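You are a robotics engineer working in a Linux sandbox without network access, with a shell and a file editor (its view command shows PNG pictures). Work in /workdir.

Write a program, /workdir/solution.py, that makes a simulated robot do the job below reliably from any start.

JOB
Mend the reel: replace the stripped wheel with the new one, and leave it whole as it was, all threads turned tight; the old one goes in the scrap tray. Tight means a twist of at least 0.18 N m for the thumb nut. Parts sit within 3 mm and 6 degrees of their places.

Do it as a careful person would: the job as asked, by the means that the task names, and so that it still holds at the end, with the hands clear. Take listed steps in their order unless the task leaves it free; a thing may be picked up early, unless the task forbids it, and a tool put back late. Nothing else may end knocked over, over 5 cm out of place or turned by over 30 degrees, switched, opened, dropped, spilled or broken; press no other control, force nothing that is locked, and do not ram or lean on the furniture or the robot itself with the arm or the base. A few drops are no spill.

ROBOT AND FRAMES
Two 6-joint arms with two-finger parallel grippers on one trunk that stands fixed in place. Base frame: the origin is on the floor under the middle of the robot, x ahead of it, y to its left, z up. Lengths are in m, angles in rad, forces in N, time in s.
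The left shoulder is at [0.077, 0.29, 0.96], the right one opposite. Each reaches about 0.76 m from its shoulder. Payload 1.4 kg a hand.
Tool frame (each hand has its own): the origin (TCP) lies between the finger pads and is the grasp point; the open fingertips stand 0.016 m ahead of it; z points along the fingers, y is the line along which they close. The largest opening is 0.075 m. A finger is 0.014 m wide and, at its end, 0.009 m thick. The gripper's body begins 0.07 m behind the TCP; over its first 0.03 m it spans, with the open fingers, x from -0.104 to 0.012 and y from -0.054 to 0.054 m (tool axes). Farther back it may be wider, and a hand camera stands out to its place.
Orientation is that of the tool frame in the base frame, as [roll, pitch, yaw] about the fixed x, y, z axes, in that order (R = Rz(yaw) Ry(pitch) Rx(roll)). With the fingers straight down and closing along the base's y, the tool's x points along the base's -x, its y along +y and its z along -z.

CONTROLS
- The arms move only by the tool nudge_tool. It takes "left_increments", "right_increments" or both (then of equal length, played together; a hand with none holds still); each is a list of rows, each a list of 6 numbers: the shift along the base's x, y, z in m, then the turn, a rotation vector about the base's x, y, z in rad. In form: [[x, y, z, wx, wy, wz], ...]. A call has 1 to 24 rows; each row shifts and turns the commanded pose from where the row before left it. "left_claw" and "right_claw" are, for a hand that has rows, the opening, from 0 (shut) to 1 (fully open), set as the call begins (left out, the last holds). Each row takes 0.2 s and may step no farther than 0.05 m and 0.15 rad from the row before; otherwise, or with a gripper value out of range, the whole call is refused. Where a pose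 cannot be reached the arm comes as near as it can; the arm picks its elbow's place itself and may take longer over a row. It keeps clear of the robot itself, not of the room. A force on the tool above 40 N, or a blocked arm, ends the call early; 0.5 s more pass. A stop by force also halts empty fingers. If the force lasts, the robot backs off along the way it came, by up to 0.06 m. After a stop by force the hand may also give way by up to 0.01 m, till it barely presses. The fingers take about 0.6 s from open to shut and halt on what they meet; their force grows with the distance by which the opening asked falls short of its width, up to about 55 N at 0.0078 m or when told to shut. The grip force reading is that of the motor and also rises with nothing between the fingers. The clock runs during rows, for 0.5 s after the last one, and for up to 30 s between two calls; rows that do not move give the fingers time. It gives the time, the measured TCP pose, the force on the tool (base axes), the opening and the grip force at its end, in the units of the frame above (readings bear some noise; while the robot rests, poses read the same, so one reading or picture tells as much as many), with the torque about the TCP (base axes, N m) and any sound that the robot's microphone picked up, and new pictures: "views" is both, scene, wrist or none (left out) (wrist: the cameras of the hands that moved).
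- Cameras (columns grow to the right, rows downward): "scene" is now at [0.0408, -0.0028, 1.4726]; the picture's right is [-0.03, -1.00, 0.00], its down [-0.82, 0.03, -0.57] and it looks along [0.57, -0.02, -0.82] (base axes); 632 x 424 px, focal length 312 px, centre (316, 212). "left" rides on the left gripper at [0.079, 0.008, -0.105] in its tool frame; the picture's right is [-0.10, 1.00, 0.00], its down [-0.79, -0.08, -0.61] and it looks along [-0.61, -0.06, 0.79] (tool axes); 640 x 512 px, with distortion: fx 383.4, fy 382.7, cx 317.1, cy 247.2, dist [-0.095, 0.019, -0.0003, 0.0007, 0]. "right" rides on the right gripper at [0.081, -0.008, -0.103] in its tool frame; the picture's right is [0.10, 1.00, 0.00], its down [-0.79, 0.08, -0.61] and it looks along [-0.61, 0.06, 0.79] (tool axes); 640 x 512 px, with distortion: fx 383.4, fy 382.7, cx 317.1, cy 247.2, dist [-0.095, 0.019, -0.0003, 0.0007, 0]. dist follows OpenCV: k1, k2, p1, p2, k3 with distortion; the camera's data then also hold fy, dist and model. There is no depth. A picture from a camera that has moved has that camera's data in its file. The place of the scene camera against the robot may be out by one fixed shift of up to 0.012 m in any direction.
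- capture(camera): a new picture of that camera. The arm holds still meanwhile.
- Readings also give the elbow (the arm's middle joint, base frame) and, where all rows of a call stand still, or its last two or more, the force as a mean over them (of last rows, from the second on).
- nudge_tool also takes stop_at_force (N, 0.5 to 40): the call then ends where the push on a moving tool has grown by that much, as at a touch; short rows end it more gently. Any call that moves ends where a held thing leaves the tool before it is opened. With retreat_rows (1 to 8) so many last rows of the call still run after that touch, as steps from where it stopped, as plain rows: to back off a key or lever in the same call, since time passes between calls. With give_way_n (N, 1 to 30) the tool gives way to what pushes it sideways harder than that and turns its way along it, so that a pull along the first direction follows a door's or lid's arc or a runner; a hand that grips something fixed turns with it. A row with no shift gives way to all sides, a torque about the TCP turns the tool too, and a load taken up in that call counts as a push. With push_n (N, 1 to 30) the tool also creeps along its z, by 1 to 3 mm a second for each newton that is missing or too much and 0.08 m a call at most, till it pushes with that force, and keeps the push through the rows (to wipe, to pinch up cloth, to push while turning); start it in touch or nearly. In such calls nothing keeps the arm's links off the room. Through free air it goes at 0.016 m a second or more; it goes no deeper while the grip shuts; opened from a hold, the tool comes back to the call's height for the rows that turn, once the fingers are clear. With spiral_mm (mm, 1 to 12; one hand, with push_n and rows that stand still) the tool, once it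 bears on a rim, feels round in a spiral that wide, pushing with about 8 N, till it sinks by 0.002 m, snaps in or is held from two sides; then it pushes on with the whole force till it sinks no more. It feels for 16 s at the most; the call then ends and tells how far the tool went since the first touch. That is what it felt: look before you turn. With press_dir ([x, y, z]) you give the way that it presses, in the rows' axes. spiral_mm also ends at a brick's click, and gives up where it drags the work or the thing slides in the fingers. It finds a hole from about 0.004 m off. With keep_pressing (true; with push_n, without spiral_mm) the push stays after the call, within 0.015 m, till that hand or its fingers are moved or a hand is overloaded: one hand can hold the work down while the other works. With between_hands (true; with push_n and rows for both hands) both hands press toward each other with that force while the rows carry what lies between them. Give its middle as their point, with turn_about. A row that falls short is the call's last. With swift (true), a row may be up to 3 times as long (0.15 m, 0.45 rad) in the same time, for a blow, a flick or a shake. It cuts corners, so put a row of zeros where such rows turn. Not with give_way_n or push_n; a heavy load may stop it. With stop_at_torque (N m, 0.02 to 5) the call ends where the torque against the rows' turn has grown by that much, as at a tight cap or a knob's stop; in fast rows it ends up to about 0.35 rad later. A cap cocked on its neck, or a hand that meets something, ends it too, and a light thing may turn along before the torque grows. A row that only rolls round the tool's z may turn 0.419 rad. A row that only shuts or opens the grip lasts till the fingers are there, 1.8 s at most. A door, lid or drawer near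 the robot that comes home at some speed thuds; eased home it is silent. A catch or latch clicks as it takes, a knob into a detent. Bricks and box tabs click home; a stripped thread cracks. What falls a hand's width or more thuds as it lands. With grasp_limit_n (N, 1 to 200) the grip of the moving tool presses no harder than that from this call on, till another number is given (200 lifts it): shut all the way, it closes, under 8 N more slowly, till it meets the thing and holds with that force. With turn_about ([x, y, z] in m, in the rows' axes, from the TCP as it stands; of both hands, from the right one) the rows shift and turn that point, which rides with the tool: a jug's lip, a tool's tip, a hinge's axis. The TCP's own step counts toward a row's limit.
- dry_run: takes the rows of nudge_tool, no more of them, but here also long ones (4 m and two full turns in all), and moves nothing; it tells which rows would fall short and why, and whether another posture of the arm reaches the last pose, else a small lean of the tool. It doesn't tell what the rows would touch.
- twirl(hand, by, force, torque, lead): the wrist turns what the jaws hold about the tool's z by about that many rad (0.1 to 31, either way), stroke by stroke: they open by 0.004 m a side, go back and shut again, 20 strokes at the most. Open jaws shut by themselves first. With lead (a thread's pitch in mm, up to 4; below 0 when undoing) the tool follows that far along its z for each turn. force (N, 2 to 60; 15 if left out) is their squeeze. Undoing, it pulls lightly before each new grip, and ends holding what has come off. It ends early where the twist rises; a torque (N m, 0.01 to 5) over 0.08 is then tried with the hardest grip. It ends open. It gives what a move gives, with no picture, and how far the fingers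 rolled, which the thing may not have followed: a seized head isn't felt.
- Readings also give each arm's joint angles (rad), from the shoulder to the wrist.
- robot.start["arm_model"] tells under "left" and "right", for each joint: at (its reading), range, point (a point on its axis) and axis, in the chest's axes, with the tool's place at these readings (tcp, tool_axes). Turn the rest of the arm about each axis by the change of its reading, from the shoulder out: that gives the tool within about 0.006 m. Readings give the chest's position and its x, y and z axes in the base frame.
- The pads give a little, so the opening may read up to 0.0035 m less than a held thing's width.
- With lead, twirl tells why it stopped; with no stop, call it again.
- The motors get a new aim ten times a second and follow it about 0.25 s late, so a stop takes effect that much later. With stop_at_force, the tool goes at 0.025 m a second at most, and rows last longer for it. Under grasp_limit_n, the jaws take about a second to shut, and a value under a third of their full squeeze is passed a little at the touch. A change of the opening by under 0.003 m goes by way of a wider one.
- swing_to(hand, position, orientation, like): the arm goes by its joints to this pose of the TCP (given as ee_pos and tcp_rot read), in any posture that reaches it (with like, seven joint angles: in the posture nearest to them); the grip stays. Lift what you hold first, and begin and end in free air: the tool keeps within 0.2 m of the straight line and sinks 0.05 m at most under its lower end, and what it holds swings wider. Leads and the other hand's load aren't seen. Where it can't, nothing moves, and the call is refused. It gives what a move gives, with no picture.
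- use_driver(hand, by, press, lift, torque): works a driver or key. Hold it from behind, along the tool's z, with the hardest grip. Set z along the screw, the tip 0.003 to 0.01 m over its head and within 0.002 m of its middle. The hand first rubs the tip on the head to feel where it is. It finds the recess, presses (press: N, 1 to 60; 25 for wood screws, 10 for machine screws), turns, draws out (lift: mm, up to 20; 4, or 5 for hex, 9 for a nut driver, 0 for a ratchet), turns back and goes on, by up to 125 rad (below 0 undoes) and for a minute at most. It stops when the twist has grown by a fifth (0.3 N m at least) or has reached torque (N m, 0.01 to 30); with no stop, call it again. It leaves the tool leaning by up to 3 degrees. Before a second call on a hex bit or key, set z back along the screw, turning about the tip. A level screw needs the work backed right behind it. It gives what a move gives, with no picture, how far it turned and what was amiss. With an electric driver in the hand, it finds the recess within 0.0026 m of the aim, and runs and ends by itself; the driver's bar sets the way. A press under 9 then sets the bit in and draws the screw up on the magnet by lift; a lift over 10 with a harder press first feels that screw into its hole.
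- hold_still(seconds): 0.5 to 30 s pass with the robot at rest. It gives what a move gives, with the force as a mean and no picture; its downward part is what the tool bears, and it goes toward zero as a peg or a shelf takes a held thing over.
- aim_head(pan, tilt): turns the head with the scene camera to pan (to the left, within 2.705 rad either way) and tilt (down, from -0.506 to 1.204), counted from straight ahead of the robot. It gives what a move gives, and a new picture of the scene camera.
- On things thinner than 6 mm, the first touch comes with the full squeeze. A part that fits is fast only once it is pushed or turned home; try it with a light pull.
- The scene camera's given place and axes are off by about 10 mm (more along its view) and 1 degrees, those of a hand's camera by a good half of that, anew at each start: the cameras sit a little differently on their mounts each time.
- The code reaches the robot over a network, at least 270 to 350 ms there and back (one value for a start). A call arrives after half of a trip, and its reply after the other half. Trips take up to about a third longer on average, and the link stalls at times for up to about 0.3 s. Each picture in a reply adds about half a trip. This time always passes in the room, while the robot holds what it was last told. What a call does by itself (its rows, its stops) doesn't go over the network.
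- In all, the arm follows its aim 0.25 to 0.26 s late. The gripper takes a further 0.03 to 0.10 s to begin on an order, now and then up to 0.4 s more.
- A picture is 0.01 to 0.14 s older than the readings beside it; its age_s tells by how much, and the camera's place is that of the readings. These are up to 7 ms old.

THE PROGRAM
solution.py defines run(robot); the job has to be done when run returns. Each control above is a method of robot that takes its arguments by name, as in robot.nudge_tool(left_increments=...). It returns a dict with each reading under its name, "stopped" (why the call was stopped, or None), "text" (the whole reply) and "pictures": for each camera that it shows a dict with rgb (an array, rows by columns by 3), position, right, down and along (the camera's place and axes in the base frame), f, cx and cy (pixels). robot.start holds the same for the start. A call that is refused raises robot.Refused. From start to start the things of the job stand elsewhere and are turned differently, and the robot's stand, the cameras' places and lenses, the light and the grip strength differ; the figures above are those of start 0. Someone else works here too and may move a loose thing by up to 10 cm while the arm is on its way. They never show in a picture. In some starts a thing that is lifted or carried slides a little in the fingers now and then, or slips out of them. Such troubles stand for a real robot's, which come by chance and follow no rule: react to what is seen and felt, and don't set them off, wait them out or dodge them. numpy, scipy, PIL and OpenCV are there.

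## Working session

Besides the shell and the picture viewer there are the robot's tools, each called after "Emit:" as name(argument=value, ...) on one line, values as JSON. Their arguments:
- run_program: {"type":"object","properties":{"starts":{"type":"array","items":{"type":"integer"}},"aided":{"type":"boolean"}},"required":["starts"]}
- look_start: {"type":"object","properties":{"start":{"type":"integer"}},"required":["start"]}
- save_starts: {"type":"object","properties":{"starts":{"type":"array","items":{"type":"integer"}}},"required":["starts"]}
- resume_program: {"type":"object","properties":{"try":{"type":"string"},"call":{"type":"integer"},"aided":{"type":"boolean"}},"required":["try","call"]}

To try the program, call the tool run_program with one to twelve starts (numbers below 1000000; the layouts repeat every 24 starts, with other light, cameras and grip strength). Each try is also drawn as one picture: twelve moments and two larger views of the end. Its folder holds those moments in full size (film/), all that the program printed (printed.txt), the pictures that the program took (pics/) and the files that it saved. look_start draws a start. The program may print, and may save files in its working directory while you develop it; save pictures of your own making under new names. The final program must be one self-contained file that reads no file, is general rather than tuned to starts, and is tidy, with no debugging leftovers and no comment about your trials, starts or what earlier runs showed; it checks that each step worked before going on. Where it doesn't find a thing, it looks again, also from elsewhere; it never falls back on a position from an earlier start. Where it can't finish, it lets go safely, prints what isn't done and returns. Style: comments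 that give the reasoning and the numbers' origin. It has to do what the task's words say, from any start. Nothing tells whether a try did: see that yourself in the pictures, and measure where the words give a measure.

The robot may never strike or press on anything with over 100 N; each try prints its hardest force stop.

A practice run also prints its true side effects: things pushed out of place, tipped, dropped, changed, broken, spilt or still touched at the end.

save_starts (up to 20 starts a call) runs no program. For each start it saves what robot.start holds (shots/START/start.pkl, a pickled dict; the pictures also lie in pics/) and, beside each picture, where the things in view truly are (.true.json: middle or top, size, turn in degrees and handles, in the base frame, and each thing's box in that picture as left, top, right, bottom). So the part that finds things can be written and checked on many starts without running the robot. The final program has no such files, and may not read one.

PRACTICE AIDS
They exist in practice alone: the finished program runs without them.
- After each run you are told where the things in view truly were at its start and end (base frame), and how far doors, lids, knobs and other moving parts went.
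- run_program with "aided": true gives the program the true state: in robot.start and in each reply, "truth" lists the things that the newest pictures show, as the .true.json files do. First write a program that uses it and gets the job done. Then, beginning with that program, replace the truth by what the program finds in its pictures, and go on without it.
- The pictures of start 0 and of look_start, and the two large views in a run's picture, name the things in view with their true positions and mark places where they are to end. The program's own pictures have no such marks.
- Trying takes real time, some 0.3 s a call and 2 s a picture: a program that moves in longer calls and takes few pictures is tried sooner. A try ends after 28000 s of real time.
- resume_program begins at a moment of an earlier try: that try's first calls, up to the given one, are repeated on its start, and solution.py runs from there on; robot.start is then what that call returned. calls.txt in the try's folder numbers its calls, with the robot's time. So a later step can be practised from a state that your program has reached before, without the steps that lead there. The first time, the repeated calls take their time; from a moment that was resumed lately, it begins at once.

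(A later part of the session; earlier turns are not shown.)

```bash
cd /workdir && sed -n 245,323p src/c_models.py; cat src/e_bench.py
```

```text
LID = Part("lid", tubes=[(5.3, 36.5, 0, 5), (5.3, 40, 5, 7.5), (5.3, 13.2, 7.5, 23)],
           rims=[(40.16, 7.43), (13.48, 9.3), (12.31, 23), (5.32, 22.9)], flanks=[(13.39, 10, 21)],
           low_rims=[(40, 5), (36.5, 0), (5.3, 0)], faces=[(30, 8), (25, 0)], 
           handles=[(18.5, 26, 26)], rests=[(0, 50)], seat=39)
NUT = Part("thumb nut", tubes=[(4.1, 8, 0, 6), (4.1, 14, 6, 15)],
           rims=[(13.53, 14.2), (4.09, 15.2), (13.8, 6.4)], flanks=[(13.75, 7.5, 13.5)],
           low_rims=[(7.8, 0.3), (4.1, 0)], faces=[(9, 15), (13.8, 10), (11, 6)],
           colour=black, handles=[(12.5, 28, 28), (10, 28, 28)], rests=[(0, 25), (92, 12)], seat=62)
CASE = Part("case", tubes=[(0, 40, 14, 18), (37, 40, 18, 44), (0, 5, 18, 62), (0, 4, 62, 76)],
            rims=[(40.05, 43.5), (3.3, 75.5)], flanks=[(5, 46, 61), (4, 63, 75)], faces=[(38.5, 44)])
STUD_TOP = CASE.top
PITCH, THREAD = 1.25 * MM, 7.5 * MM  # the nut comes free of the thread that far above its seat
LEAD = PITCH / (2 * np.pi)  # per rad


# ------------------------------------------------------------------------------ plate and tray

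class Slab:
    """A box of warm colour that stands on the bench; xs, ys and top are its extent in its frame."""

    def __init__(self, xs, ys, top, colour, taper=0):
        self.xs, self.ys, self.top, self.taper = np.array(xs) * MM, np.array(ys) * MM, top * MM, taper * MM
        self.colour = colour
        self.hull = box(self.xs, self.ys, (0, self.top))
        corners = self.hull[[0, 4, 6, 2]]
        self.sides = [(a, b, unit(np.cross(b - a, UP))) for a, b in zip(corners, np.roll(corners, -1, 0))]

    def outline(self, view, frame, image):
        """Its outline against the bench: the foot of the sides that face the eye, else their top."""
        eye = carry(inverse(frame), view.eye)
        rises = [self.top * UP if (eye - a) @ out < 0 else -self.taper * out for a, _, out in self.sides]
        return joined([line_edge(a + rise, b + rise, out, 16, image, least=8, scatter=1.0)
                       for (a, b, out), rise in zip(self.sides, rises)])

    def rim(self, image):
        return joined([line_edge(a + self.top * UP, b + self.top * UP, out, 24, image, least=8)
                       for a, b, out in self.sides])

    def find(self, view, guess, covariance, pivot=None, others=(), yaws=(0,), step=2 * MM, reaches=(16, 10, 6, 3)):
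        # Whatever is not bench counts for most, so that a white label does not break the outline.
        image = cv2.GaussianBlur(np.float32(35 * warm(view.rgb) + 65 * ~teal(view.rgb)), (0, 0), 1.0)

        def edges_at(frame):
            return [uncovered(self.outline(view, frame, image), frame, view, taken_along(others, guess, frame))]

        lever = 0 if pivot is None else np.linalg.norm(pivot - guess[:3, 3])
        half = 2.5 * (np.sqrt(covariance[:3, :3].trace() / 2) + lever * np.sqrt(covariance[3:, 3:].trace() / 3))
        half = np.clip(half, 3 * step, 25 * step)
        start = best_of(view, edges_at, [guess @ upright((0, 0, 0), yaw) for yaw in yaws],
                        lattice((half, step), (half, step), (0, step)), cap=10, blur=0.2 * reaches[0])
        return Fit(view, edges_at, guess, covariance, reaches, start, pivot)


# The jig's frame stands on the bench under the reel's post, with x toward the case's lug.
PLATE = Slab((-62, 72), (-70, 70), 13.5, orange)
TRAY = Slab((-60, 60), (-60, 60), 30, scarlet, taper=3)
TRAY_FLOOR, TRAY_INSIDE = 4 * MM, 56 * MM
SCREWS = [np.array([x, y, 14.2]) * MM for x in (-54, 64) for y in (-62, 62)]
SCREW_RADIUS = 3.9 * MM
LUG = box((0.038, 0.066), (-0.028, 0.028), (0.014, 0.032))  # with the two blocks that flank it
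PEG_REACH, PEG_TOP = 49 * MM, 26 * MM  # the pegs that stand round the case
BLOCKS = box((0.050, 0.054, 0.058), (-0.022, -0.019, 0.019, 0.022), (0.026,))


def find_plate(view, guess, covariance, pivot, others):
    """Fits the plate by its colour, then finely by the rim of its top and by its four screws."""
    rough = PLATE.find(view, guess, covariance, pivot, others,
                       yaws=np.array([0, -4, 4]) * DEG if covariance[5, 5] > (2 * DEG) ** 2 else (0,))
    red = np.ascontiguousarray(view.rgb[..., 0])  # in red the top outshines flanks, bench and screws
    screws = joined([round_edge(SCREW_RADIUS, centre, 12, red, darker_outside=False, least=8, scatter=0.3)
                     for centre in SCREWS])
    lug = view.mask_of(carry(rough.frame, LUG), 2)
    edges = [uncovered(edge.only(view.at(lug, edge.in_picture(view, rough.frame)[0]) == 0), rough.frame,
                       view, taken_along(others, guess, rough.frame)) for edge in (PLATE.rim(red), screws)]
    fit = Fit(view, lambda frame: edges, guess, covariance, (7, 4, 3, 2), rough.frame, pivot)
    fit.sure = fit.count >= 20 and fit.share >= 0.75
    return fit


# ------------------------------------------------------------------------------ the bench from above

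CELL = 3 * MM
MAP_X, MAP_Y = np.arange(0.1, 1.0, CELL), np.arange(-0.7, 0.7, CELL)
LOOSE_HEIGHT = 30 * MM  # no loose thing of the job is taller than the tray


def largest(mask):
    _, labels, sizes, _ = cv2.connectedComponentsWithStats(mask.astype(np.uint8))
    return labels == 1 + sizes[1:, cv2.CC_STAT_AREA].argmax() if len(sizes) > 1 else mask


def filled_hull(mask):
    hull = np.zeros(mask.shape, np.uint8)
    if mask.any():
        cv2.fillConvexPoly(hull, cv2.convexHull(cv2.findNonZero(mask.astype(np.uint8))), 1)
    return hull > 0


def depth_in(mask):
    return cv2.distanceTransform(mask.astype(np.uint8), cv2.DIST_L2, 5) * CELL


def mean_over_ring(mask, inner, outer):
    offsets = np.arange(-int(outer / CELL), int(outer / CELL) + 1) * CELL
    radii = np.hypot(*np.meshgrid(offsets, offsets))
    ring = ((radii >= inner) & (radii <= outer)).astype(np.float32)
    return cv2.filter2D(mask.astype(np.float32), -1, ring / ring.sum(), borderType=cv2.BORDER_CONSTANT)


class Survey:
    """The head camera's picture, laid out on the bench's plane at the height level."""

    def __init__(self, picture, level):
        self.view, self.level = View(picture), level
        self.places = np.stack(np.meshgrid(MAP_X, MAP_Y, [level], indexing="ij"), -1)[:, :, 0]
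        self.pixels = self.view.project(self.places)
        self.rgb = cv2.remap(self.view.rgb, self.pixels.astype(np.float32), None, cv2.INTER_LINEAR)
        mat = ndimage.binary_opening(teal(self.rgb), iterations=2)
        self.bench = filled_hull(largest(mat))
        self.free = ndimage.binary_closing(mat) & self.bench
        # The leaflet is the largest pale thing on the bench, and its drawings look like the parts.
        paper = largest(ndimage.binary_closing(pale(self.rgb), iterations=2) & (depth_in(self.bench) > 10 * MM))
        paper &= paper.sum() * CELL ** 2 > 0.015
        foot = self.view.eye * [1, 1, 0]
        paper[self.cells(foot + 1.5 * (self.places[paper] - foot))] = True  # it goes on past the bench
        self.leaflet = filled_hull(paper)
        self.heights = None

    def spot(self, colour, radius, height, avoid=()):
        """The middle of the likeliest patch of a colour, about radius wide and lying at height."""
        patch = colour(self.rgb) & self.bench
        for place, reach in avoid:
            patch &= np.linalg.norm((self.places - place)[..., :2], axis=-1) > reach
        filled = mean_over_ring(patch, 0, 0.85 * radius)
        apart = mean_over_ring(self.free, 1.4 * radius + 10 * MM, 1.4 * radius + 22 * MM)
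        alone = 1 - mean_over_ring(patch, 1.4 * radius + 10 * MM, 1.4 * radius + 22 * MM)
        score = (filled > 0.3) * filled * alone * (0.3 + apart) * np.where(self.leaflet, 0.3, 1)
        if score.max() < 0.08:
            return None
        peak = self.places[np.unravel_index(score.argmax(), score.shape)]
        middle = self.places[patch & (np.linalg.norm(self.places - peak, axis=-1) < 1.5 * radius)].mean(0)
        # What is raised is seen against a place farther from the camera.
        return middle + (self.view.eye - middle) * [1, 1, 0] * height / (self.view.eye[2] - self.level)

    def find_part(self, part, avoid=()):
        return self.spot(part.colour, part.radius, 0.3 * part.top, avoid)

    def find_slab(self, slab, give=0.5 * MM):
        middle = self.spot(slab.colour, 65 * MM, slab.top / 2)
        if middle is None:
            return None
        guess = upright(middle)
        fit = slab.find(self.view, guess, spread([12 * MM, 12 * MM, give], [1e-3, 1e-3, 1.0]),
                        yaws=np.arange(-45, 45, 6) * DEG, step=3 * MM, reaches=(4, 3, 2))
        return fit.frame if fit.share > 0.6 else None

    def find_jig(self):
        """The plate's pose. Its size in the picture tells the bench's height, the lug's dark blocks its yaw."""
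        square = self.find_slab(PLATE, give=30 * MM)
        if square is None:
            return None
        middle = [PLATE.xs.mean(), 0, 0]
        turns = [square @ upright(middle, yaw) @ upright(np.negative(middle)) for yaw in np.arange(4) * np.pi / 2]
        guess = min(turns, key=lambda frame: self.view.at(self.view.rgb, self.view.project(carry(frame, BLOCKS)))[:, 0].mean())
        red = np.ascontiguousarray(self.view.rgb[..., 0])
        rim = uncovered(PLATE.rim(red), guess, self.view, [(CASE, guess)])
        fit = Fit(self.view, lambda frame: [rim], guess, spread([10 * MM, 10 * MM, 20 * MM], [1e-4, 1e-4, 0.1]), (3, 2, 2))
        return levelled(fit.frame) if fit.share > 0.6 else None

    def shadow(self, points, grow=1):
        """The cells that a body with these corners hides."""
        return self.view.at(self.view.mask_of(points, grow), self.pixels) > 0

    def build_heights(self, jig, without=(), parts=(CASE, LID, NUT), tray=None):
        """How tall things may be over each cell, with parts on the jig, but without some bodies (corners)."""
        heights = np.where(self.bench & ~self.free, LOOSE_HEIGHT, 0.0)
        known = [] if tray is None else [carry(tray, TRAY.hull)]
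        for points in [*without, *known, carry(jig, PLATE.hull), carry(jig, CASE.hull)]:
            heights[self.shadow(points)] = 0
        heights = ndimage.grey_opening(heights, 3)  # drops the fringes that are left
        local = carry(inverse(jig), self.places)[..., :2]
        radii = np.linalg.norm(local, axis=-1)
        for cells, top in ([((local > body.min(0)[:2]) & (local < body.max(0)[:2])).all(-1), body[:, 2].max()]
                           for body in (PLATE.hull, LUG)):
            heights[cells] = top
        for inner, outer, top in [(CASE.radius, PEG_REACH, PEG_TOP)] + [
                (inner, outer, part.seat + high) for part in parts for inner, outer, _, high in part.tubes]:
            heights = np.maximum(heights, top * ((radii > inner - CELL) & (radii < outer + CELL)))
        if tray is not None:
            out = np.abs(carry(inverse(tray), self.places)[..., :2]).max(-1)
            heights = np.select([out < TRAY_INSIDE - CELL, out < TRAY.xs[1] + CELL], [TRAY_FLOOR, TRAY.top], heights)
        # The leaflet leans back from its foot; a slope of 2 is steeper than it stands.
        self.heights = np.maximum(heights, ndimage.maximum_filter(2 * depth_in(self.leaflet), 5))

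    def cells(self, points):
        index = np.round((points[..., :2] - [MAP_X[0], MAP_Y[0]]) / CELL).astype(int)
        return tuple(np.moveaxis(index.clip(0, np.array(self.free.shape) - 1), -1, 0))

    def headroom(self, points):
        """How far the lowest of the points is above what stands on the bench there."""
        return (points[:, 2] - self.level - self.heights[self.cells(points)]).min()

    def tops_round(self, place):
        """Points on the bench and on top of what stands on it, as far from a place as the hand extends."""
        near = np.linalg.norm((self.places - place)[..., :2], axis=-1) < 0.2
        return self.places[near] + self.heights[near][:, None] * UP

    def occupy(self, place, radius):
        self.free &= np.linalg.norm((self.places - place)[..., :2], axis=-1) > radius

    def free_places(self, radius, near):
        """Places with room for a part and the fingers round it, the handiest first."""
        room = depth_in(self.free)[::4, ::4]
        places = self.places[::4, ::4]
        cost = np.linalg.norm(places - near, axis=-1) - 1.5 * np.minimum(room, radius + 45 * MM)
        roomy = room > radius + 24 * MM
        return places[roomy][cost[roomy].argsort()]
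```

```bash
cd /workdir && sed -n 1,400p src/f_job.py
```

```text
# ------------------------------------------------------------------------------ the job

HOVER = 105 * MM  # height of the pinch at which a held part clears the stud by 10 mm
LOW_HOVER = 40 * MM  # above a grip on the bench: clears every loose thing
GRIP_FORCE, FIRM_GRIP = 30.0, 45.0  # N; the pads slip on the nut at about 0.5 and 0.75 N m, which spares the thread
SCREWING_LEAN = 15 * DEG  # with this lean the wrist stands over the pinch, and turning leaves the arm still
TIGHT = 0.35  # N m above the reading in free turning: the 0.18 asked for, and room for the reading's noise
CLEARING_TURN = 50 * DEG  # a nut jammed on the start of its thread runs out again after this turn in
ODD_LEANS = np.arange(-36, 43, 6) * DEG  # leaning farther, the gripper's body or its camera meets the bench
HEAD_VIEWS = ((-0.1, 0.95), (0.3, 0.9), (-0.5, 0.9), (0.0, 0.75))


class Hold:
    """A part in a hand: its pose in the tool frame, as expected at the grasp and as last seen."""

    def __init__(self, arm, part, expected, covariance):
        self.arm, self.part, self.expected, self.covariance = arm, part, expected, covariance
        self.local, self.count = expected, 0

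    @property
    def frame(self):
        return self.arm.tool @ self.local

    @property
    def lean(self):
        return np.arctan2(-self.local[0, 2], -self.local[2, 2])

    def tool_for(self, place, yaw):
        """The tool's pose, facing yaw, that stands the part upright at a place."""
        part = levelled(self.frame)
        part = swung(part, wrapped(yaw - facing(part @ inverse(self.local))) * UP, part[:3, 3])
        return pose(part[:3, :3], place) @ inverse(self.local)


def facing(tool):
    """The bearing toward which the fingers lean, read off the line along which they close."""
    return bearing(tool[:3, 1]) - np.pi / 2


class Job:

    def __init__(self, robot):
        self.robot = robot
        self.arms = [Arm(robot, side) for side in ("right", "left")]
        self.hands = list(self.arms)  # those that know where they are
        self.jig, self.survey, self.tray, self.hold = None, None, None, None
        self.stack = {}  # what sits on the jig, with its pose
        self.astray = None  # a part that is not where it should be, and where it was last
        self.found = None, None  # such a part and its place, once it is seen to stand on the bench
        self.tooth_phase, self.scrapped, self.tight = None, False, False

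    # ---------------------------------------------------------------- looking

    def above(self, place, height):
        return np.r_[place[:2], self.jig[2, 3] + height]

    @property
    def post(self):
        return self.stack[CASE][:3, 3]

    def height_of(self, frame):
        return frame[2, 3] - self.jig[2, 3]

    def nearest_hands(self, *places):
        return sorted(self.hands, key=lambda arm: sum(np.linalg.norm(arm.shoulder - place) for place in places))

    def stand_clear(self, arm, out=0.0):
        sign = np.sign(arm.shoulder[1])
        goal = pose(turn(0.3 * sign * UP) @ FINGERS_DOWN, [0.25 - out, (0.38 + out) * sign, 1.0])
        if arm.miss(goal) > 15 * MM:
            self.travel(arm, goal)

    def make_way_for(self, arm):
        for other in self.arms:
            if other is not arm:
                self.stand_clear(other)

    def look_over_bench(self, attempt=0):
        """A picture from the head with both arms aside; later attempts look from other angles."""
        for arm in self.arms:
            self.stand_clear(arm, out=0.03 * min(attempt, 2))
        pan, tilt = HEAD_VIEWS[attempt % len(HEAD_VIEWS)]
        picture = self.robot.aim_head(pan=pan, tilt=tilt)["pictures"]["scene"]
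        if self.jig is None:
            self.jig = Survey(picture, 0.75).find_jig()  # a usual bench's height, to start the fit from
        if self.jig is not None:
            self.survey = Survey(picture, self.jig[2, 3])
            self.survey.build_heights(self.jig)

    def seek(self, name, finder):
        for attempt in range(len(HEAD_VIEWS)):
            self.look_over_bench(attempt)
            found = finder()
            if found is not None:
                return found
        raise Trouble(f"the {name} is not to be seen")

    def find_reel(self):
        self.seek("reel's plate", lambda: self.jig)
        self.stack = {part: self.jig @ upright(part.seat * UP) for part in (CASE, OLD_WHEEL, LID, NUT)}
        for arm in self.arms[::-1]:
            if not self.get_bearings(arm):
                print(f"The {arm.side} hand's camera does not find the plate; going on without that hand.")
                self.hands.remove(arm)
            self.stand_clear(arm)

    def others(self, part=None):
        held = [(self.hold.part, self.hold.frame)] if self.hold else []
        return [(other, frame) for other, frame in [*self.stack.items(), *held] if other is not part]

    def look(self, arm):
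        """A picture from the hand. Where it shows the plate, that tells where the hand truly is."""
        view = arm.look()
        view.fixed = False
        if view.shows(view.project(carry(self.jig, PLATE.rim(None).points))).mean() > 0.2:
            fit = find_plate(view, self.jig, 2 * arm.doubt + spread(1.5 * MM, 0.5 * DEG), arm.tool[:3, 3],
                             self.others())
            if fit.sure:
                arm.correct(self.jig @ inverse(fit.frame) @ arm.tool, fit.covariance + spread(0.1 * MM, 0.05 * DEG))
                view.frame, view.fixed = arm.tool @ arm.seat, True
        return view

    def get_bearings(self, arm):
        """Finds how the hand's camera sits, and then the plate, from far enough back to see it whole."""
        picture = self.robot.start["pictures"][arm.side]
        arm.seat, fit = find_seat(picture, arm.side, self.robot.start[arm.side + "_width"])
        way = (self.post - arm.shoulder) * [1, 1, 0]
        for height, back, swing in ((0.19, 0.07, 0), (0.2, 0.11, 0.4), (0.16, 0.05, -0.4)):
            yaw = bearing(way) + swing
            point = self.above(self.post - heading(yaw) * max(back, np.linalg.norm(way) - 0.41), height)
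            self.travel(arm, grip_pose(point, yaw, 10 * DEG))
            if fit.share < 0.7:
                arm.seat, fit = find_seat(self.robot.capture(camera=arm.side)["pictures"][arm.side], arm.side, arm.opening)
            if fit.share >= 0.7 and self.look(arm).fixed:
                return True
        return False

    def see_reel(self, view):
        """The reel sits loose in the jig and shifts by a millimetre or two; follows it by its rim."""
        part = LID if LID in self.stack else CASE
        guess = self.jig @ upright(part.seat * UP)
        guess[:2, 3] = self.stack[part][:2, 3]
        fit = part.find(view, guess, spread([2 * MM, 2 * MM, 0.15 * MM], 0.1 * DEG), self.others(part))
        if fit.sure:
            for frame in self.stack.values():
                frame[:2, 3] = fit.frame[:2, 3]
        return fit.sure

    def see_on_post(self, view, part, height):
        """Fits a part that is on the post at about this height."""
        guess = pose(self.stack.get(part, self.jig)[:3, :3], self.above(self.post, height))
        yaw = 20 * DEG if part.toothed else 0.1 * DEG
        return part.find(view, guess, spread([0.3 * MM, 0.3 * MM, 3 * MM], [1 * DEG, 1 * DEG, yaw]), self.others(part))

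    def see_held(self, view):
        """Measures how the part sits in the fingers; it may have slid or turned between the pads."""
        hold, tool = self.hold, self.hold.arm.tool
        axes, pinch = np.kron(np.eye(2), tool[:3, :3]), hold.arm.pinch
        guess = tool @ hold.expected
        fit = hold.part.find(view, guess, axes @ hold.covariance @ axes.T, pivot=pinch)
        if not fit.sure or fit.count < 0.85 * hold.count or fit.strain > 3.5:
            loose = spread([3.5 * MM, 0.3 * MM, 3.5 * MM], [1 * DEG, 12 * DEG, 1 * DEG], tool[:3, :3])
            loose[3:, 3:] += hold.part.toothed * np.outer(guess[:3, 2], guess[:3, 2]) * TOOTH ** 2
            starts = [swung(guess, angle * DEG * tool[:3, 1], pinch) for angle in range(-30, 31, 6)]
            wide = hold.part.find(view, guess, loose, pivot=pinch, starts=starts)
            if wide.sure and wide.count > fit.count + 3:
                fit = wide
                hold.expected = inverse(tool) @ fit.frame
                hold.covariance = axes.T @ fit.covariance @ axes + spread(0.3 * MM, 0.5 * DEG)
        if fit.sure:
            hold.local, hold.count = inverse(tool) @ fit.frame, fit.count
        return fit.sure

    # ---------------------------------------------------------------- planning and travel

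    def travel(self, arm, goal):
        """Goes straight to a pose, but over whatever stands in the way."""
        hold = self.hold if self.hold and self.hold.arm is arm else None
        poses = line(arm.tool, goal, 14 * MM if hold else 25 * MM)
        if self.survey:
            points = hand_points(arm.opening)
            if hold:
                points = np.r_[points, carry(hold.local, np.r_[hold.part.hull, hold.part.hull * [0.5, 0.5, 1]])]
            lacks = np.array([max(6 * MM - self.survey.headroom(carry(frame, points)), 0) for frame in poses])
            lifts = ndimage.maximum_filter1d(lacks, 5)
            poses = [shifted(frame, lift * UP) for frame, lift in zip([arm.tool, *poses], [lifts[0], *lifts])]
            poses += line(poses[-1], goal, 10 * MM) if lifts[-1] > 0 else []
        arm.run(poses)

    def yaw_at(self, arm, part, place, lean, on_bench=True):
        """A yaw at which the hand can hold a part that stands at a place, and lift it; None if none."""
        point = place + part.grip * UP
        high = point + LOW_HOVER * UP if on_bench else self.above(point, HOVER)
        for swing in (0, 25, -25, 50, -50, 75, -75):
            yaw = bearing(place - arm.shoulder) + swing * DEG
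            low = grip_pose(point, yaw, lean)
            points = carry(low, hand_points(part.width + JAW_ROOM))
            fingers = np.linalg.norm(points - point, axis=1) < 0.06
            clear = self.survey.headroom(points[~fingers]) > 10 * MM
            if clear and (not on_bench or self.survey.headroom(points[fingers]) > -1 * MM):
                if arm.reaches(low) and arm.reaches(grip_pose(high, yaw, lean)):
                    return yaw
                if swing == 0 and lean > 10 * DEG:
                    return None  # leaning straight away from the shoulder reaches farthest
        return None

    def grips(self, part, place, on_post):
        """The ways to take a part: arm, lean and yaw, the nearer arm and the usual lean first."""
        for lean in np.array([15, 20, 10, 25, 30, 5, 35, 40]) * DEG:
            for arm in self.nearest_hands(self.post, place):
                yaw = self.yaw_at(arm, part, place, lean, not on_post)
                if yaw is not None:
                    yield arm, lean, yaw

    def places_on_bench(self, arm, part, lean, near):
        """Free places, each with a yaw, at which the hand can put a part down."""
        places = self.survey.free_places(part.radius, near)
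        for place in places[np.linalg.norm((places - arm.shoulder)[:, :2], axis=1) < 0.46 + 0.22 * lean][:120:3]:
            yaw = self.yaw_at(arm, part, place, lean)
            if yaw is not None:
                yield place, yaw

    def pose_in_tray(self, arm, lean):
        """A tool pose that puts a wheel on the tray's floor, tipped a little if it is far to reach."""
        room = TRAY_INSIDE - OLD_WHEEL.radius - 10 * MM
        toward = unit((carry(inverse(self.tray), arm.shoulder) * [1, 1, 0]))
        for tip, share in ((0, 0), (0, 0.6), (0, 1), (10, 0.6), (10, 1), (20, 1)):
            place = carry(self.tray, share * room * toward / np.abs(toward).max() + TRAY_FLOOR * UP)
            height = OLD_WHEEL.grip * np.cos(tip * DEG) + OLD_WHEEL.radius * np.sin(tip * DEG)
            for swing in (0, 20, -20):
                low = grip_pose(place + height * UP, bearing(place - arm.shoulder) + swing * DEG, lean + tip * DEG)
                points = carry(low, hand_points(OLD_WHEEL.width + JAW_ROOM))
                body = points[np.linalg.norm(points - carry(low, PINCH), axis=1) > 0.06]
                if self.survey.headroom(body) > 10 * MM and arm.reaches(low) and arm.reaches(shifted(low, LOW_HOVER * UP)):
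                    return low
        return None

    def errand(self, arm, part, lean):
        """The way to put a part, held with this lean, where it is wanted next; None if out of reach."""
        if part is OLD_WHEEL:
            put, where = self.set_in_tray, self.pose_in_tray(arm, lean)
        elif self.scrapped:
            put, where = self.set_on_post, self.yaw_at(arm, part, self.above(self.post, part.seat), lean, False)
        else:
            put, where = self.set_on_bench, next(self.places_on_bench(arm, part, lean, self.post), None)
        return None if where is None else partial(put, where)

    def route(self, part, place, on_post):
        """A grip and an errand for a part; if no one grip serves, it goes by way of a place on the bench."""
        for arm, lean, yaw in self.grips(part, place, on_post):
            errand = self.errand(arm, part, lean)
            if errand:
                return arm, lean, yaw, errand
        goal = self.tray[:3, 3] if part is OLD_WHEEL else self.post
        for arm, lean, yaw in self.grips(part, place, on_post):
            for spot in islice(self.places_on_bench(arm, part, lean, (goal + [0.35, 0, goal[2]]) / 2), 4):
                if any(self.errand(other, part, slant) for other, slant, _ in self.grips(part, spot[0], False)):
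                    return arm, lean, yaw, partial(self.set_on_bench, spot)
        return None

    # ---------------------------------------------------------------- taking and putting

    def close_on(self, arm, part, fit, force=GRIP_FORCE, handle=0):
        """Shuts the jaws on a part that was seen as fit tells. They centre it and square it to their line."""
        if not arm.grasp(part, part.handles[handle], force):
            raise Trouble(f"the fingers closed to {arm.opening / MM:.0f} mm, not on the {part.name}")
        local = inverse(arm.tool) @ fit.frame
        held_at = carry(local, arm.handle[0] * UP)
        local = swung(local, np.cross(local[:3, 2], unit(local[:3, 2] * [1, 0, 1])), held_at)
        axes = np.kron(np.eye(2), arm.tool[:3, :3])
        self.hold = Hold(arm, part, shifted(local, [0, -held_at[1], 0]),
                         axes.T @ fit.covariance @ axes + spread(0.5 * MM, [0.7 * DEG, 1 * DEG, 1 * DEG]))

    def let_go(self, room=JAW_ROOM):
        self.hold.arm.release(self.hold.arm.handle[2] + room)
        self.hold = None

    def come_over_post(self, arm, yaw, lean, opening):
        self.travel(arm, grip_pose(self.above(self.post, HOVER), yaw, lean))
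        if abs(arm.opening - opening) > 3 * MM:
            arm.open(opening)
        for back in (0, 25 * MM):
            if back:
                arm.go(shifted(arm.tool, back * (UP - heading(yaw))))
            view = self.look(arm)
            if view.fixed and self.see_reel(view):
                return view
        raise Trouble("the reel is not to be seen in its jig")

    def follow_on_post(self, view, part, height):
        """Notes where on the post a part is now; one that is not there has gone astray."""
        fit = self.see_on_post(view, part, height)
        if not fit.sure:
            self.stack.pop(part, None)
            self.astray = part, self.post
            raise Trouble(f"the {part.name} is not to be seen on the post")
        self.stack[part] = fit.frame
        return fit

    def take_from_post(self, arm, part, yaw, lean):
        view = self.come_over_post(arm, yaw, lean, part.width + JAW_ROOM)
        point = carry(self.follow_on_post(view, part, self.height_of(self.stack[part])).frame, part.grip * UP)
        arm.settle(grip_pose(self.above(point, HOVER), yaw, lean), 2.5 * MM)
        arm.go(grip_pose(point + 6 * MM * UP, yaw, lean), 10 * MM)
        view = self.look(arm)
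        self.see_reel(view)
        fit = self.follow_on_post(view, part, self.height_of(self.stack[part]))
        if part is OLD_WHEEL and self.tooth_phase is None:
            self.tooth_phase = bearing(fit.frame[:3, 0])
        arm.settle(grip_pose(carry(fit.frame, part.grip * UP), yaw, lean))
        self.close_on(arm, part, fit)
        self.stack.pop(part)
        self.draw_off(arm)

    def draw_off(self, arm):
        arm.rise(self.jig[2, 3] + HOVER - arm.pinch[2], 9 * MM)
        view = self.look(arm)
        self.see_held(view)
        self.see_reel(view)

    def take_from_bench(self, arm, part, place, yaw, lean):
        frame, doubt = upright(place), spread([8 * MM, 8 * MM, 0], [1 * DEG, 1 * DEG, TOOTH if part.toothed else 1e-3])
        self.travel(arm, grip_pose(place + (part.grip + LOW_HOVER) * UP, yaw, lean))
        arm.open(FULL_OPENING if part is not NUT else 55 * MM)
        for above in (20 * MM, 6 * MM, 0):
            view = self.look(arm)
            doubt[2, 2] = arm.doubt[2, 2] + (0.3 * MM) ** 2
            fit = part.find(view, pose(frame[:3, :3], self.above(frame[:3, 3], 0)), doubt, self.others())
            if not fit.sure:
                raise Trouble(f"the {part.name} is not where it was")
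            frame, doubt[:2, :2] = fit.frame, np.eye(2) * (3 * MM) ** 2
            goal = grip_pose(carry(frame, part.grip * UP), yaw, lean)
            if above == 6 * MM:
                arm.open(part.width + JAW_ROOM)
            if above:
                arm.go(shifted(goal, above * UP), 8 * MM)
        arm.settle(goal, 1 * MM)
        self.close_on(arm, part, fit)
        arm.rise(12 * MM, 12 * MM)
        self.see_held(self.look(arm))
        arm.rise(LOW_HOVER - 12 * MM, LOW_HOVER)

    def set_on_bench(self, spot):
        hold, (place, yaw) = self.hold, spot
        arm, part = hold.arm, hold.part
        self.travel(arm, hold.tool_for(place + LOW_HOVER * UP, yaw))
        self.survey.occupy(place, part.radius)
        view = self.look(arm)
        self.see_held(view)
        view.hidden |= view.mask_of(carry(hold.frame, part.hull), 4)
        patch = place + lattice((1, 0.2), (1, 0.2), (0, 1)) * 0.75 * (part.radius + 8 * MM)
        if view.share_of(lambda rgb: azure(rgb) | warm(rgb) | pale(rgb), patch)[0] > 0.15:
            raise Trouble(f"the place meant for the {part.name} is no longer free")
        arm.go(hold.tool_for(place + 6 * MM * UP, yaw), 10 * MM)
        if arm.lower(hold.tool_for(place, yaw), beyond=10 * MM) > 8 * MM:
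            raise Trouble(f"the {part.name} does not come down on the bench")
        self.let_go()
        arm.rise(LOW_HOVER, LOW_HOVER / 2)

    def set_in_tray(self, goal):
        hold, arm = self.hold, self.hold.arm
        self.travel(arm, shifted(goal, LOW_HOVER * UP))
        view = self.look(arm)
        self.see_held(view)
        view.hidden |= view.mask_of(carry(hold.frame, OLD_WHEEL.hull), 3)
        fit = TRAY.find(view, self.tray, spread([10 * MM, 10 * MM, 2 * MM], [1 * DEG, 1 * DEG, 5 * DEG]))
        if fit.share < 0.6 or fit.count < 15:
            raise Trouble("the tray is not where it was")
        goal = shifted(goal, fit.frame[:3, 3] - self.tray[:3, 3])
        arm.settle(shifted(goal, LOW_HOVER * UP), 4 * MM)
        arm.go(shifted(goal, 6 * MM * UP), 10 * MM)
        if arm.lower(goal, beyond=10 * MM) > 12 * MM:
            raise Trouble("the stripped wheel does not come down in the tray")
        self.tray, place = fit.frame, hold.frame[:3, 3]
        self.astray = OLD_WHEEL, place  # until it is seen to lie there
        self.let_go(10 * MM)
        arm.rise(LOW_HOVER, LOW_HOVER / 2)
        fit = OLD_WHEEL.find(self.look(arm), upright(self.above(place, TRAY_FLOOR)),
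                             spread([3 * MM, 3 * MM, 2 * MM], [2 * DEG, 2 * DEG, TOOTH]))
        if fit.sure and self.lies_in_tray(fit.frame):
            self.scrapped, self.astray = True, None

    def line_up(self, yaw, offset, within):
        """Brings the held part's bore just over the stud, seeing both in one picture."""
        hold, arm = self.hold, self.hold.arm
        for looks in range(6):
            view = self.look(arm)
            seen = self.see_held(view) & self.see_reel(view)
            aim = hold.tool_for(self.above(self.post + offset, STUD_TOP + 3 * MM), yaw)
            off = np.linalg.norm((hold.frame[:3, 3] - self.post - offset)[:2])
            if looks and seen and off < 1.3 * within and arm.miss(aim) < 1.5 * MM:
                return
            if off > 3 * MM:
                arm.go(shifted(aim, 4 * MM * UP))
            arm.settle(aim, within)

    def set_on_post(self, yaw):
        """Feels the held part down the post; where it is held up, lifts it and lines it up anew."""
        hold = self.hold
        arm, part = hold.arm, hold.part
```

```bash
cd /workdir && sed -n 400,800p src/f_job.py
```

```text
        arm, part = hold.arm, hold.part
        seat = part.seat + (THREAD if part is NUT else 0)
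        self.travel(arm, hold.tool_for(self.above(self.post, HOVER - part.grip), yaw))
        if part.toothed:  # with its teeth where the old one's were, it passes the pawl
            yaw += wrapped(TEETH * (self.tooth_phase - bearing(hold.frame[:3, 0]))) / TEETH
        # What the camera tells least well is the part's distance, so later tries aim short and long.
        for offset in np.outer([0, 0, -0.7, 0.7, 0, -1.4, 1.4, -0.7, 0.7, 0], heading(yaw)) * MM:
            self.line_up(yaw, offset, 0.5 * MM if part is NUT else 0.8 * MM)
            left = arm.lower(hold.tool_for(self.above(self.post + offset, seat), yaw), 4 * MM if part is NUT else 8 * MM)
            if left < (3.5 * MM if part is NUT else 2 * MM):
                self.stack[part] = pose(levelled(hold.frame)[:3, :3], self.above(self.post, seat))
                return self.leave_post()
            print(f"The {part.name} is held up {left / MM:.0f} mm above its seat; lining it up again.")
            arm.rise(self.jig[2, 3] + STUD_TOP + 5 * MM - hold.frame[2, 3])
        raise Trouble(f"the {part.name} does not go onto the post")

    def leave_post(self):
        """Lets go of a part on the post, and sees from above how it sits."""
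        arm, part = self.hold.arm, self.hold.part
        self.let_go()
        arm.rise(self.jig[2, 3] + HOVER - arm.pinch[2], 25 * MM)
        view = self.look(arm)
        self.see_reel(view)
        self.follow_on_post(view, part, self.height_of(self.stack[part]))

    # ---------------------------------------------------------------- the thread

    @property
    def nut_rise(self):
        return self.height_of(self.stack[NUT]) - NUT.seat

    def plan_strokes(self):
        """The arm that can turn farthest over the post, the yaw in the middle of its stroke, and half of it."""
        for half in np.array([88, 80, 65, 50, 35]) * DEG:
            for arm in self.nearest_hands(self.post):
                middle = bearing(self.post - arm.shoulder)
                poses = [grip_pose(self.above(self.post, height), middle + share * half, SCREWING_LEAN)
                         for height in (NUT.seat + NUT.grip, HOVER) for share in (-1, -0.5, 0, 0.5, 1)]
                if all(self.survey.headroom(carry(frame, hand_points(FULL_OPENING))) > 10 * MM and
                       arm.reaches(frame) for frame in poses):
                    return arm, middle, half
        raise Trouble("neither hand can turn over the post")

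    def begin_strokes(self):
        """Brings the open hand down round the nut."""
        arm, middle, half = self.plan_strokes()
        self.make_way_for(arm)
        view = self.come_over_post(arm, middle, SCREWING_LEAN, NUT.width + JAW_ROOM)
        self.follow_on_post(view, NUT, NUT.seat + THREAD / 2)
        arm.settle(grip_pose(self.above(self.post, HOVER), middle, SCREWING_LEAN), 2.5 * MM)
        arm.go(grip_pose(self.above(self.post, NUT.seat + self.nut_rise + NUT.grip + 2 * MM), middle, SCREWING_LEAN),
               10 * MM)
        self.look(arm)
        return arm, middle, half

    def swing_round_nut(self, arm, middle, yaw, height, climb=0.0, **options):
        """Turns the hand about the post to a yaw, by way of middle, its pinch climbing from height."""
        start = middle + wrapped(facing(arm.tool) - middle)
        return arm.follow([grip_pose(self.above(self.post, height + share * climb), start + share * (yaw - start),
                                     SCREWING_LEAN) for share in eased(int(abs(yaw - start) / 0.146) + 1)], **options)

    def grip_nut(self, arm, middle, yaw, force):
        self.swing_round_nut(arm, middle, yaw, NUT.seat + self.nut_rise + NUT.grip + 0.5 * MM)
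        view = self.look(arm)
        self.see_reel(view)
        fit = self.follow_on_post(view, NUT, NUT.seat + self.nut_rise)
        arm.settle(grip_pose(self.above(self.post, NUT.seat + self.nut_rise + NUT.grip), yaw, SCREWING_LEAN), 1.5 * MM)
        self.close_on(arm, NUT, fit, force)

    def turn_nut(self, middle, yaw, press=1 * MM, **options):
        """One stroke along the thread, leaning on the nut lightly; gives the angle turned, and any stop."""
        arm = self.hold.arm
        start = middle + wrapped(facing(arm.tool) - middle)
        stopped = self.swing_round_nut(arm, middle, yaw, arm.pinch[2] - self.jig[2, 3] - press,
                                       (yaw - start) * LEAD, free=False, **options)
        return middle + wrapped(facing(arm.tool) - middle) - start, stopped

    def nut_is_free(self):
        """Still on the thread, the nut takes the loose reel along: lifts it a little and watches the lid."""
        arm, start = self.hold.arm, self.hold.arm.tool
        for height in np.array([4.5, 6, 8, 10]) * MM:
            arm.run(line(arm.tool, shifted(start, height * UP), 4 * MM), free=False)
            risen = arm.tool[2, 3] - start[2, 3]
            if risen > 3.5 * MM:
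                break
        lid = self.see_on_post(self.look(arm), LID, LID.seat + risen / 3)
        if lid.sure and risen > 2.5 * MM and self.height_of(lid.frame) - LID.seat < 0.3 * risen:
            return True
        arm.lower(start)
        return False

    def unscrew(self):
        """Undoes the nut, and ends holding it above the stud."""
        arm, middle, half = self.begin_strokes()
        # The strokes count the nut's rise more finely than the camera sees it.
        counted, jammed = self.nut_rise if self.nut_rise > 1.5 * MM else 0.0, False
        for _ in range(int(11 * np.pi / half)):
            # A nut that lags behind the strokes slips in the pads, and is gripped harder.
            force = GRIP_FORCE if counted - self.nut_rise < 1.5 * MM else FIRM_GRIP
            self.grip_nut(arm, middle, middle - half + bool(jammed) * CLEARING_TURN, force)
            if jammed:
                counted += self.turn_nut(middle, middle - half)[0] * LEAD
            # Gripped anew at the very end of the thread it may jam, so no stroke is to end just there.
            left = (THREAD - counted) / LEAD
            angle, jammed = self.turn_nut(middle, middle + (half if abs(left - 2 * half) > half / 2 else 0),
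                                          **({"stop_at_torque": 0.2} if left < 2 * np.pi else {}))
            counted += angle * LEAD
            if counted > THREAD and self.nut_rise + angle * LEAD > THREAD - 1 * MM and not jammed:
                if self.nut_is_free():
                    self.stack.pop(NUT)
                    return self.draw_off(arm)
                jammed = counted > THREAD + PITCH / 2
            self.let_go()
        raise Trouble("the thumb nut does not come off")

    def screw_down(self):
        """Runs the nut down its thread, and tightens it in small steps while reading the twist."""
        arm, middle, half = self.begin_strokes()
        counted, idle = self.nut_rise, []
        for _ in range(int(12 * np.pi / half)):
            lags = self.nut_rise - counted > 1.5 * MM
            self.grip_nut(arm, middle, middle + half, FIRM_GRIP if lags else GRIP_FORCE)
            angle, stopped = self.turn_nut(middle, middle - half, 3 * MM if lags else 1 * MM, stop_at_torque=0.2)
            counted += angle * LEAD
            friction = np.median(idle) if idle else 0.1
            if self.nut_rise < 1.5 * MM and (stopped or arm.twist > friction + 0.1):
                arm.squeeze(FIRM_GRIP)
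                while arm.twist < friction + TIGHT and wrapped(facing(arm.tool) - middle) > 4 * DEG - half:
                    self.turn_nut(middle, middle + wrapped(facing(arm.tool) - middle) - 5 * DEG, 0)
                if arm.twist >= friction + TIGHT:
                    self.leave_post()
                    self.tight = self.nut_rise < 1 * MM
                    return
            elif not stopped:
                idle.append(arm.twist)
            self.let_go()
        raise Trouble("the thumb nut does not come tight")

    # ---------------------------------------------------------------- parts gone astray

    def look_at(self, point, distance, swing):
        """A picture from a hand whose fingers point at something from this far; None if out of reach."""
        for lean, arm, turned in product(np.array([10, 25, 40]) * DEG, self.nearest_hands(point), (swing, 0)):
            goal = backed(grip_pose(point, bearing(point - arm.shoulder) + turned, lean), distance)
            if arm.reaches(goal) and self.survey.headroom(carry(goal, hand_points(FULL_OPENING))) > 10 * MM:
                self.make_way_for(arm)
                self.travel(arm, goal)
                arm.open(FULL_OPENING)
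                return self.look(arm)
        return None

    def locate(self, part, place):
        """The pose of a part that lies any way up near a place, seen from two sides, and the last view."""
        fits = []
        for distance, swing in ((0.13, -0.25), (0.09, 0.25)):
            point = part.middle_of(fits[0].frame) if fits else self.above(place, 30 * MM)
            view = self.look_at(point, distance, swing)
            fits = view and part.fits_round(view, self.above(point, 0), [fit.frame for fit in fits[:5]])
            if not fits:
                return None
        return (fits[0].frame, view) if fits[0].share > 0.55 else None

    def likely_places(self, part, last):
        """Where the head sees its colour, where it was last, the post and the tray; then from other angles."""
        tried = []
        for attempt in range(len(HEAD_VIEWS)):
            self.look_over_bench(attempt)
            tray = self.survey.find_slab(TRAY)
            self.tray = self.tray if tray is None else tray
            spot = self.survey.find_part(part, [(place, 0.05) for place in [self.post, *tried]])
            for place in (spot, last, self.post, None if tray is None else tray[:3, 3]):
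                if place is not None and all(np.linalg.norm((place - other)[:2]) > 0.04 for other in tried):
                    tried.append(place)
                    yield place

    def lies_in_tray(self, frame):
        if self.tray is None:
            return False
        points = carry(inverse(self.tray) @ frame, OLD_WHEEL.hull)
        return np.abs(points[:, :2]).max() < TRAY.xs[1] + 3 * MM and points[:, 2].min() < TRAY.top / 2

    def track_down(self):
        """Finds a part that has gone astray, and brings it to where the usual steps can take it from."""
        part, last = self.astray
        sightings = (self.locate(part, place) for place in self.likely_places(part, last))
        frame, view = next(filter(None, sightings), (None, None))
        if frame is None:
            raise Trouble(f"the {part.name} is not to be found")
        place, height, stands = frame[:3, 3], self.height_of(frame), tilt_of(frame) < 7 * DEG
        self.survey.build_heights(self.jig, [carry(frame, 1.15 * part.hull)])
        if stands and np.linalg.norm((place - self.post)[:2]) < 5 * MM and height < STUD_TOP - 2.5 * MM:
            self.stack[part] = pose(levelled(frame)[:3, :3], self.above(self.post, height))
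            self.see_reel(view)
            self.follow_on_post(view, part, height)
        elif part is OLD_WHEEL and self.lies_in_tray(frame):
            self.scrapped = True
        elif stands and height < 7 * MM and self.route(part, self.above(place, 0), False):
            self.found = part, self.above(place, 0)
        else:
            return self.salvage(part, frame)
        self.astray = None

    def odd_grips(self, part, frame):
        """The ways to take a part as it lies, each with the lean that will stand it most nearly upright."""
        self.survey.build_heights(self.jig, [carry(frame, 1.15 * part.hull)], self.stack, self.tray)
        obstacles = np.r_[self.survey.tops_round(frame[:3, 3]), carry(frame, part.bulk)]
        plans = []
        for handle, yaw, lean in product(range(len(part.handles)), np.arange(0, 360, 10) * DEG, ODD_LEANS):
            height, _, width = part.handles[handle]
            local = inverse(grip_pose(np.zeros(3), yaw, lean)) @ frame
            if abs(local[1, 2]) > np.sin(7 * DEG):  # the jaws have to close square to its axis
                continue
            tilts = np.abs(wrapped(np.arctan2(-local[0, 2], -local[2, 2]) - ODD_LEANS))
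            for stage, (rest, leeway) in enumerate(part.rests):
                off = np.abs(tilts - rest)
                if off.min() < leeway and (rest == 0 or rest + leeway < tilt_of(frame) - 10 * DEG):
                    cost = 10 * stage + 3 * off.min() / leeway + abs(lean - 10 * DEG) + 3 * abs(local[1, 2]) + handle / 2
                    plans.append((cost, handle, yaw, lean, ODD_LEANS[off.argmin()]))
                    break
        for _, handle, yaw, lean, last_lean in sorted(plans):
            height, _, width = part.handles[handle]
            # Held a little high, a low part keeps the fingertips off the bench.
            tools = (grip_pose(carry(frame, height * UP) + lift * UP, yaw, lean) for lift in (0, 2.5 * MM, 5 * MM))
            tool = next((tool for tool in tools if not strikes(carry(inverse(tool), obstacles), width)), None)
            for arm in self.nearest_hands(frame[:3, 3]) if tool is not None else ():
                if all(arm.reaches(goal) for goal in (tool, backed(tool, 60 * MM), shifted(tool, 60 * MM * UP))):
                    yield arm, handle, tool, last_lean

    def odd_setting(self, arm, part, local, lean):
        """A tool pose with this lean that sets a part, held at local, down on a free place; None if none."""
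        places = self.survey.free_places(part.radius + 10 * MM, self.above([0.38, arm.shoulder[1] / 2], 0))
        for place, swing in product(places[:60:4], np.array([0, 40, -40, 75, -75, 105, -105]) * DEG):
            tool = grip_pose(place, bearing(place - arm.shoulder) + swing, lean)
            tool = shifted(tool, (place[2] - carry(tool @ local, part.hull)[:, 2].min()) * UP)
            if self.survey.headroom(carry(tool, hand_points(part.width + JAW_ROOM))) > -1 * MM and \
                    arm.reaches(tool) and arm.reaches(shifted(tool, LOW_HOVER * UP)):
                return tool
        return None

    def salvage(self, part, frame):
        """Takes a part however it lies, and sets it down in the open, as near upright as the wrist allows."""
        for arm, handle, tool, lean in islice(self.odd_grips(part, frame), 30):
            if self.odd_setting(arm, part, inverse(tool) @ frame, lean) is not None:
                break
        else:
            raise Trouble(f"the {part.name} lies so that no hand can take it")
        self.make_way_for(arm)
        height, _, width = part.handles[handle]
        self.travel(arm, shifted(backed(tool, 60 * MM), 40 * MM * UP))
        for distance in (60 * MM, 25 * MM, 8 * MM):
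            if distance == 25 * MM:
                arm.open(width + JAW_ROOM)
            arm.go(backed(tool, distance), 8 * MM)
            fit = part.refit(self.look(arm), frame)
            if not fit.sure:
                raise Trouble(f"the {part.name} is not where it was")
            tool, frame = shifted(tool, carry(fit.frame, height * UP) - carry(frame, height * UP)), fit.frame
        arm.run(line(arm.tool, tool, 4 * MM), free=False)
        self.close_on(arm, part, fit, handle=handle)
        near_post = np.linalg.norm((frame[:3, 3] - self.post)[:2]) < 0.1
        lowest = carry(frame, part.hull)[:, 2].min() - self.jig[2, 3]
        arm.rise(max((STUD_TOP + 10 * MM if near_post else LOW_HOVER) - lowest, 15 * MM), 12 * MM)
        self.see_held(self.look(arm))
        self.set_down_oddly(lean)

    def set_down_oddly(self, lean):
        """Puts the held part down with the tool at this lean; how it has come to lie is seen afterwards."""
        hold = self.hold
        arm, part = hold.arm, hold.part
        goal = self.odd_setting(arm, part, hold.local, lean)
        if goal is None:
            raise Trouble(f"there is no room on the bench for the {part.name}")
        # By way of the wrist's middle position, as the shortest turn may lead past its end stop.
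        midway = (arm.pinch + carry(goal, PINCH)) / 2
        self.travel(arm, grip_pose(self.above(midway, HOVER), bearing(midway - arm.shoulder), lean.clip(0, 20 * DEG)))
        self.travel(arm, shifted(goal, LOW_HOVER * UP))
        self.see_held(self.look(arm))
        goal = shifted(goal, (self.jig[2, 3] - carry(goal @ hold.local, part.hull)[:, 2].min()) * UP)
        arm.go(shifted(goal, 6 * MM * UP), 10 * MM)
        arm.lower(goal, beyond=6 * MM)
        self.astray = part, hold.frame[:3, 3]
        self.let_go()
        arm.go(backed(arm.tool, 25 * MM), 8 * MM)
        arm.rise(LOW_HOVER, LOW_HOVER)

    # ---------------------------------------------------------------- the steps

    def move(self, part):
        """Brings a part from wherever it is to where it is wanted next."""
        if part is OLD_WHEEL:
            self.tray = self.seek("scrap tray", lambda: self.survey.find_slab(TRAY))
        else:
            self.look_over_bench()
        on_post = part in self.stack
        if on_post and part is NUT:
            self.unscrew()
            return self.park()
        if on_post:
            place = self.stack[part][:3, 3]
        else:
            place = self.found[1] if self.found[0] is part else self.survey.find_part(part, [(self.post, 0.06)])
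            self.found, self.astray = (None, None), (part, place)  # until it is in the hand
            if place is None:
                raise Trouble(f"the {part.name} is not to be seen on the bench")
            self.survey.build_heights(self.jig, [carry(upright(place), part.hull * [1.15, 1.15, 1])])
        route = self.route(part, place, on_post)
        if route is None:
            raise Trouble(f"no hand can bring the {part.name} to its place")
        arm, lean, yaw, errand = route
        if on_post:
            self.take_from_post(arm, part, yaw, lean)
        else:
            self.take_from_bench(arm, part, place, yaw, lean)
            self.astray = None
        errand()

    def park(self):
        hold = self.hold
        spot = next(self.places_on_bench(hold.arm, hold.part, hold.lean, self.post), None)
        if spot is None:
            self.set_down_oddly(hold.lean.clip(ODD_LEANS[0], ODD_LEANS[-1]))
        else:
            self.set_on_bench(spot)

    def back_off(self):
        """After a trouble: notes a part that has left the hand, and lifts the hands out of harm's way."""
        hold = self.hold
        if hold and (hold.part in self.stack or not hold.arm.holds()):
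            self.astray = hold.part, hold.frame[:3, 3]
            self.stack.pop(hold.part, None)
            self.let_go()
        for arm in self.arms:
            if not self.hold and arm.opening < 30 * MM:
                arm.release(44 * MM)
            near_post = np.linalg.norm((arm.pinch - self.post)[:2]) < 0.07
            short = self.jig[2, 3] + (HOVER if near_post else LOW_HOVER + LID.grip) - arm.pinch[2]
            if short > 5 * MM:
                arm.rise(short, 12 * MM)

    def next_step(self):
        top = max(self.stack, key=lambda part: part.seat)
        perched = self.height_of(self.stack[top]) - top.seat > (THREAD + 2 * MM if top is NUT else 1.5 * MM)
        if self.hold:
            self.park()
        elif self.astray:
            self.track_down()
        elif OLD_WHEEL in self.stack or perched:
            self.move(top)
        elif not self.scrapped:
            self.move(OLD_WHEEL)
        elif top is not NUT:
            self.move({CASE: NEW_WHEEL, NEW_WHEEL: LID, LID: NUT}[top])
        else:
            self.screw_down()

    def attempt(self, *steps):
        """Takes steps until one goes wrong, and tells whether all went well."""
        try:
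            for step in steps:
                step()
        except (Trouble, self.robot.Refused) as trouble:
            print(f"Trouble: {trouble}.")
            return False
        return True

    def mend(self):
        troubles, all_well = 0, True
        if not self.attempt(self.find_reel):
            return
        for _ in range(60):  # eight steps do the job; the rest is for what goes wrong
            if self.tight or troubles > 15:
                break
            all_well = self.attempt(*(() if all_well else (self.back_off,)), self.next_step)
            troubles += not all_well

    def wind_up(self):
        """Leaves the hands empty and clear, and tells what is not done."""
        if self.stack and not self.tight:
            self.attempt(self.back_off)
        if self.hold and not self.attempt(self.park) and self.hold:
            # With no place to go to, it is eased down onto whatever lies below.
            arm = self.hold.arm
            self.attempt(lambda: arm.lower(shifted(arm.tool, -self.height_of(self.hold.frame) * UP)))
            self.attempt(self.let_go, self.back_off)
        for arm in self.arms:
            self.attempt(partial(self.stand_clear, arm))
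        fitted = NEW_WHEEL in self.stack
        undone = [step for step, done in (("scrapping the stripped wheel", self.scrapped),
                                          ("fitting the new wheel", fitted),
                                          ("closing the lid over it", fitted and LID in self.stack),
                                          ("tightening the thumb nut", self.tight)) if not done]
        print("Not done: " + ", ".join(undone) + "." if undone else "The reel is mended.")


def run(robot):
    job = Job(robot)
    job.mend()
    job.wind_up()
```

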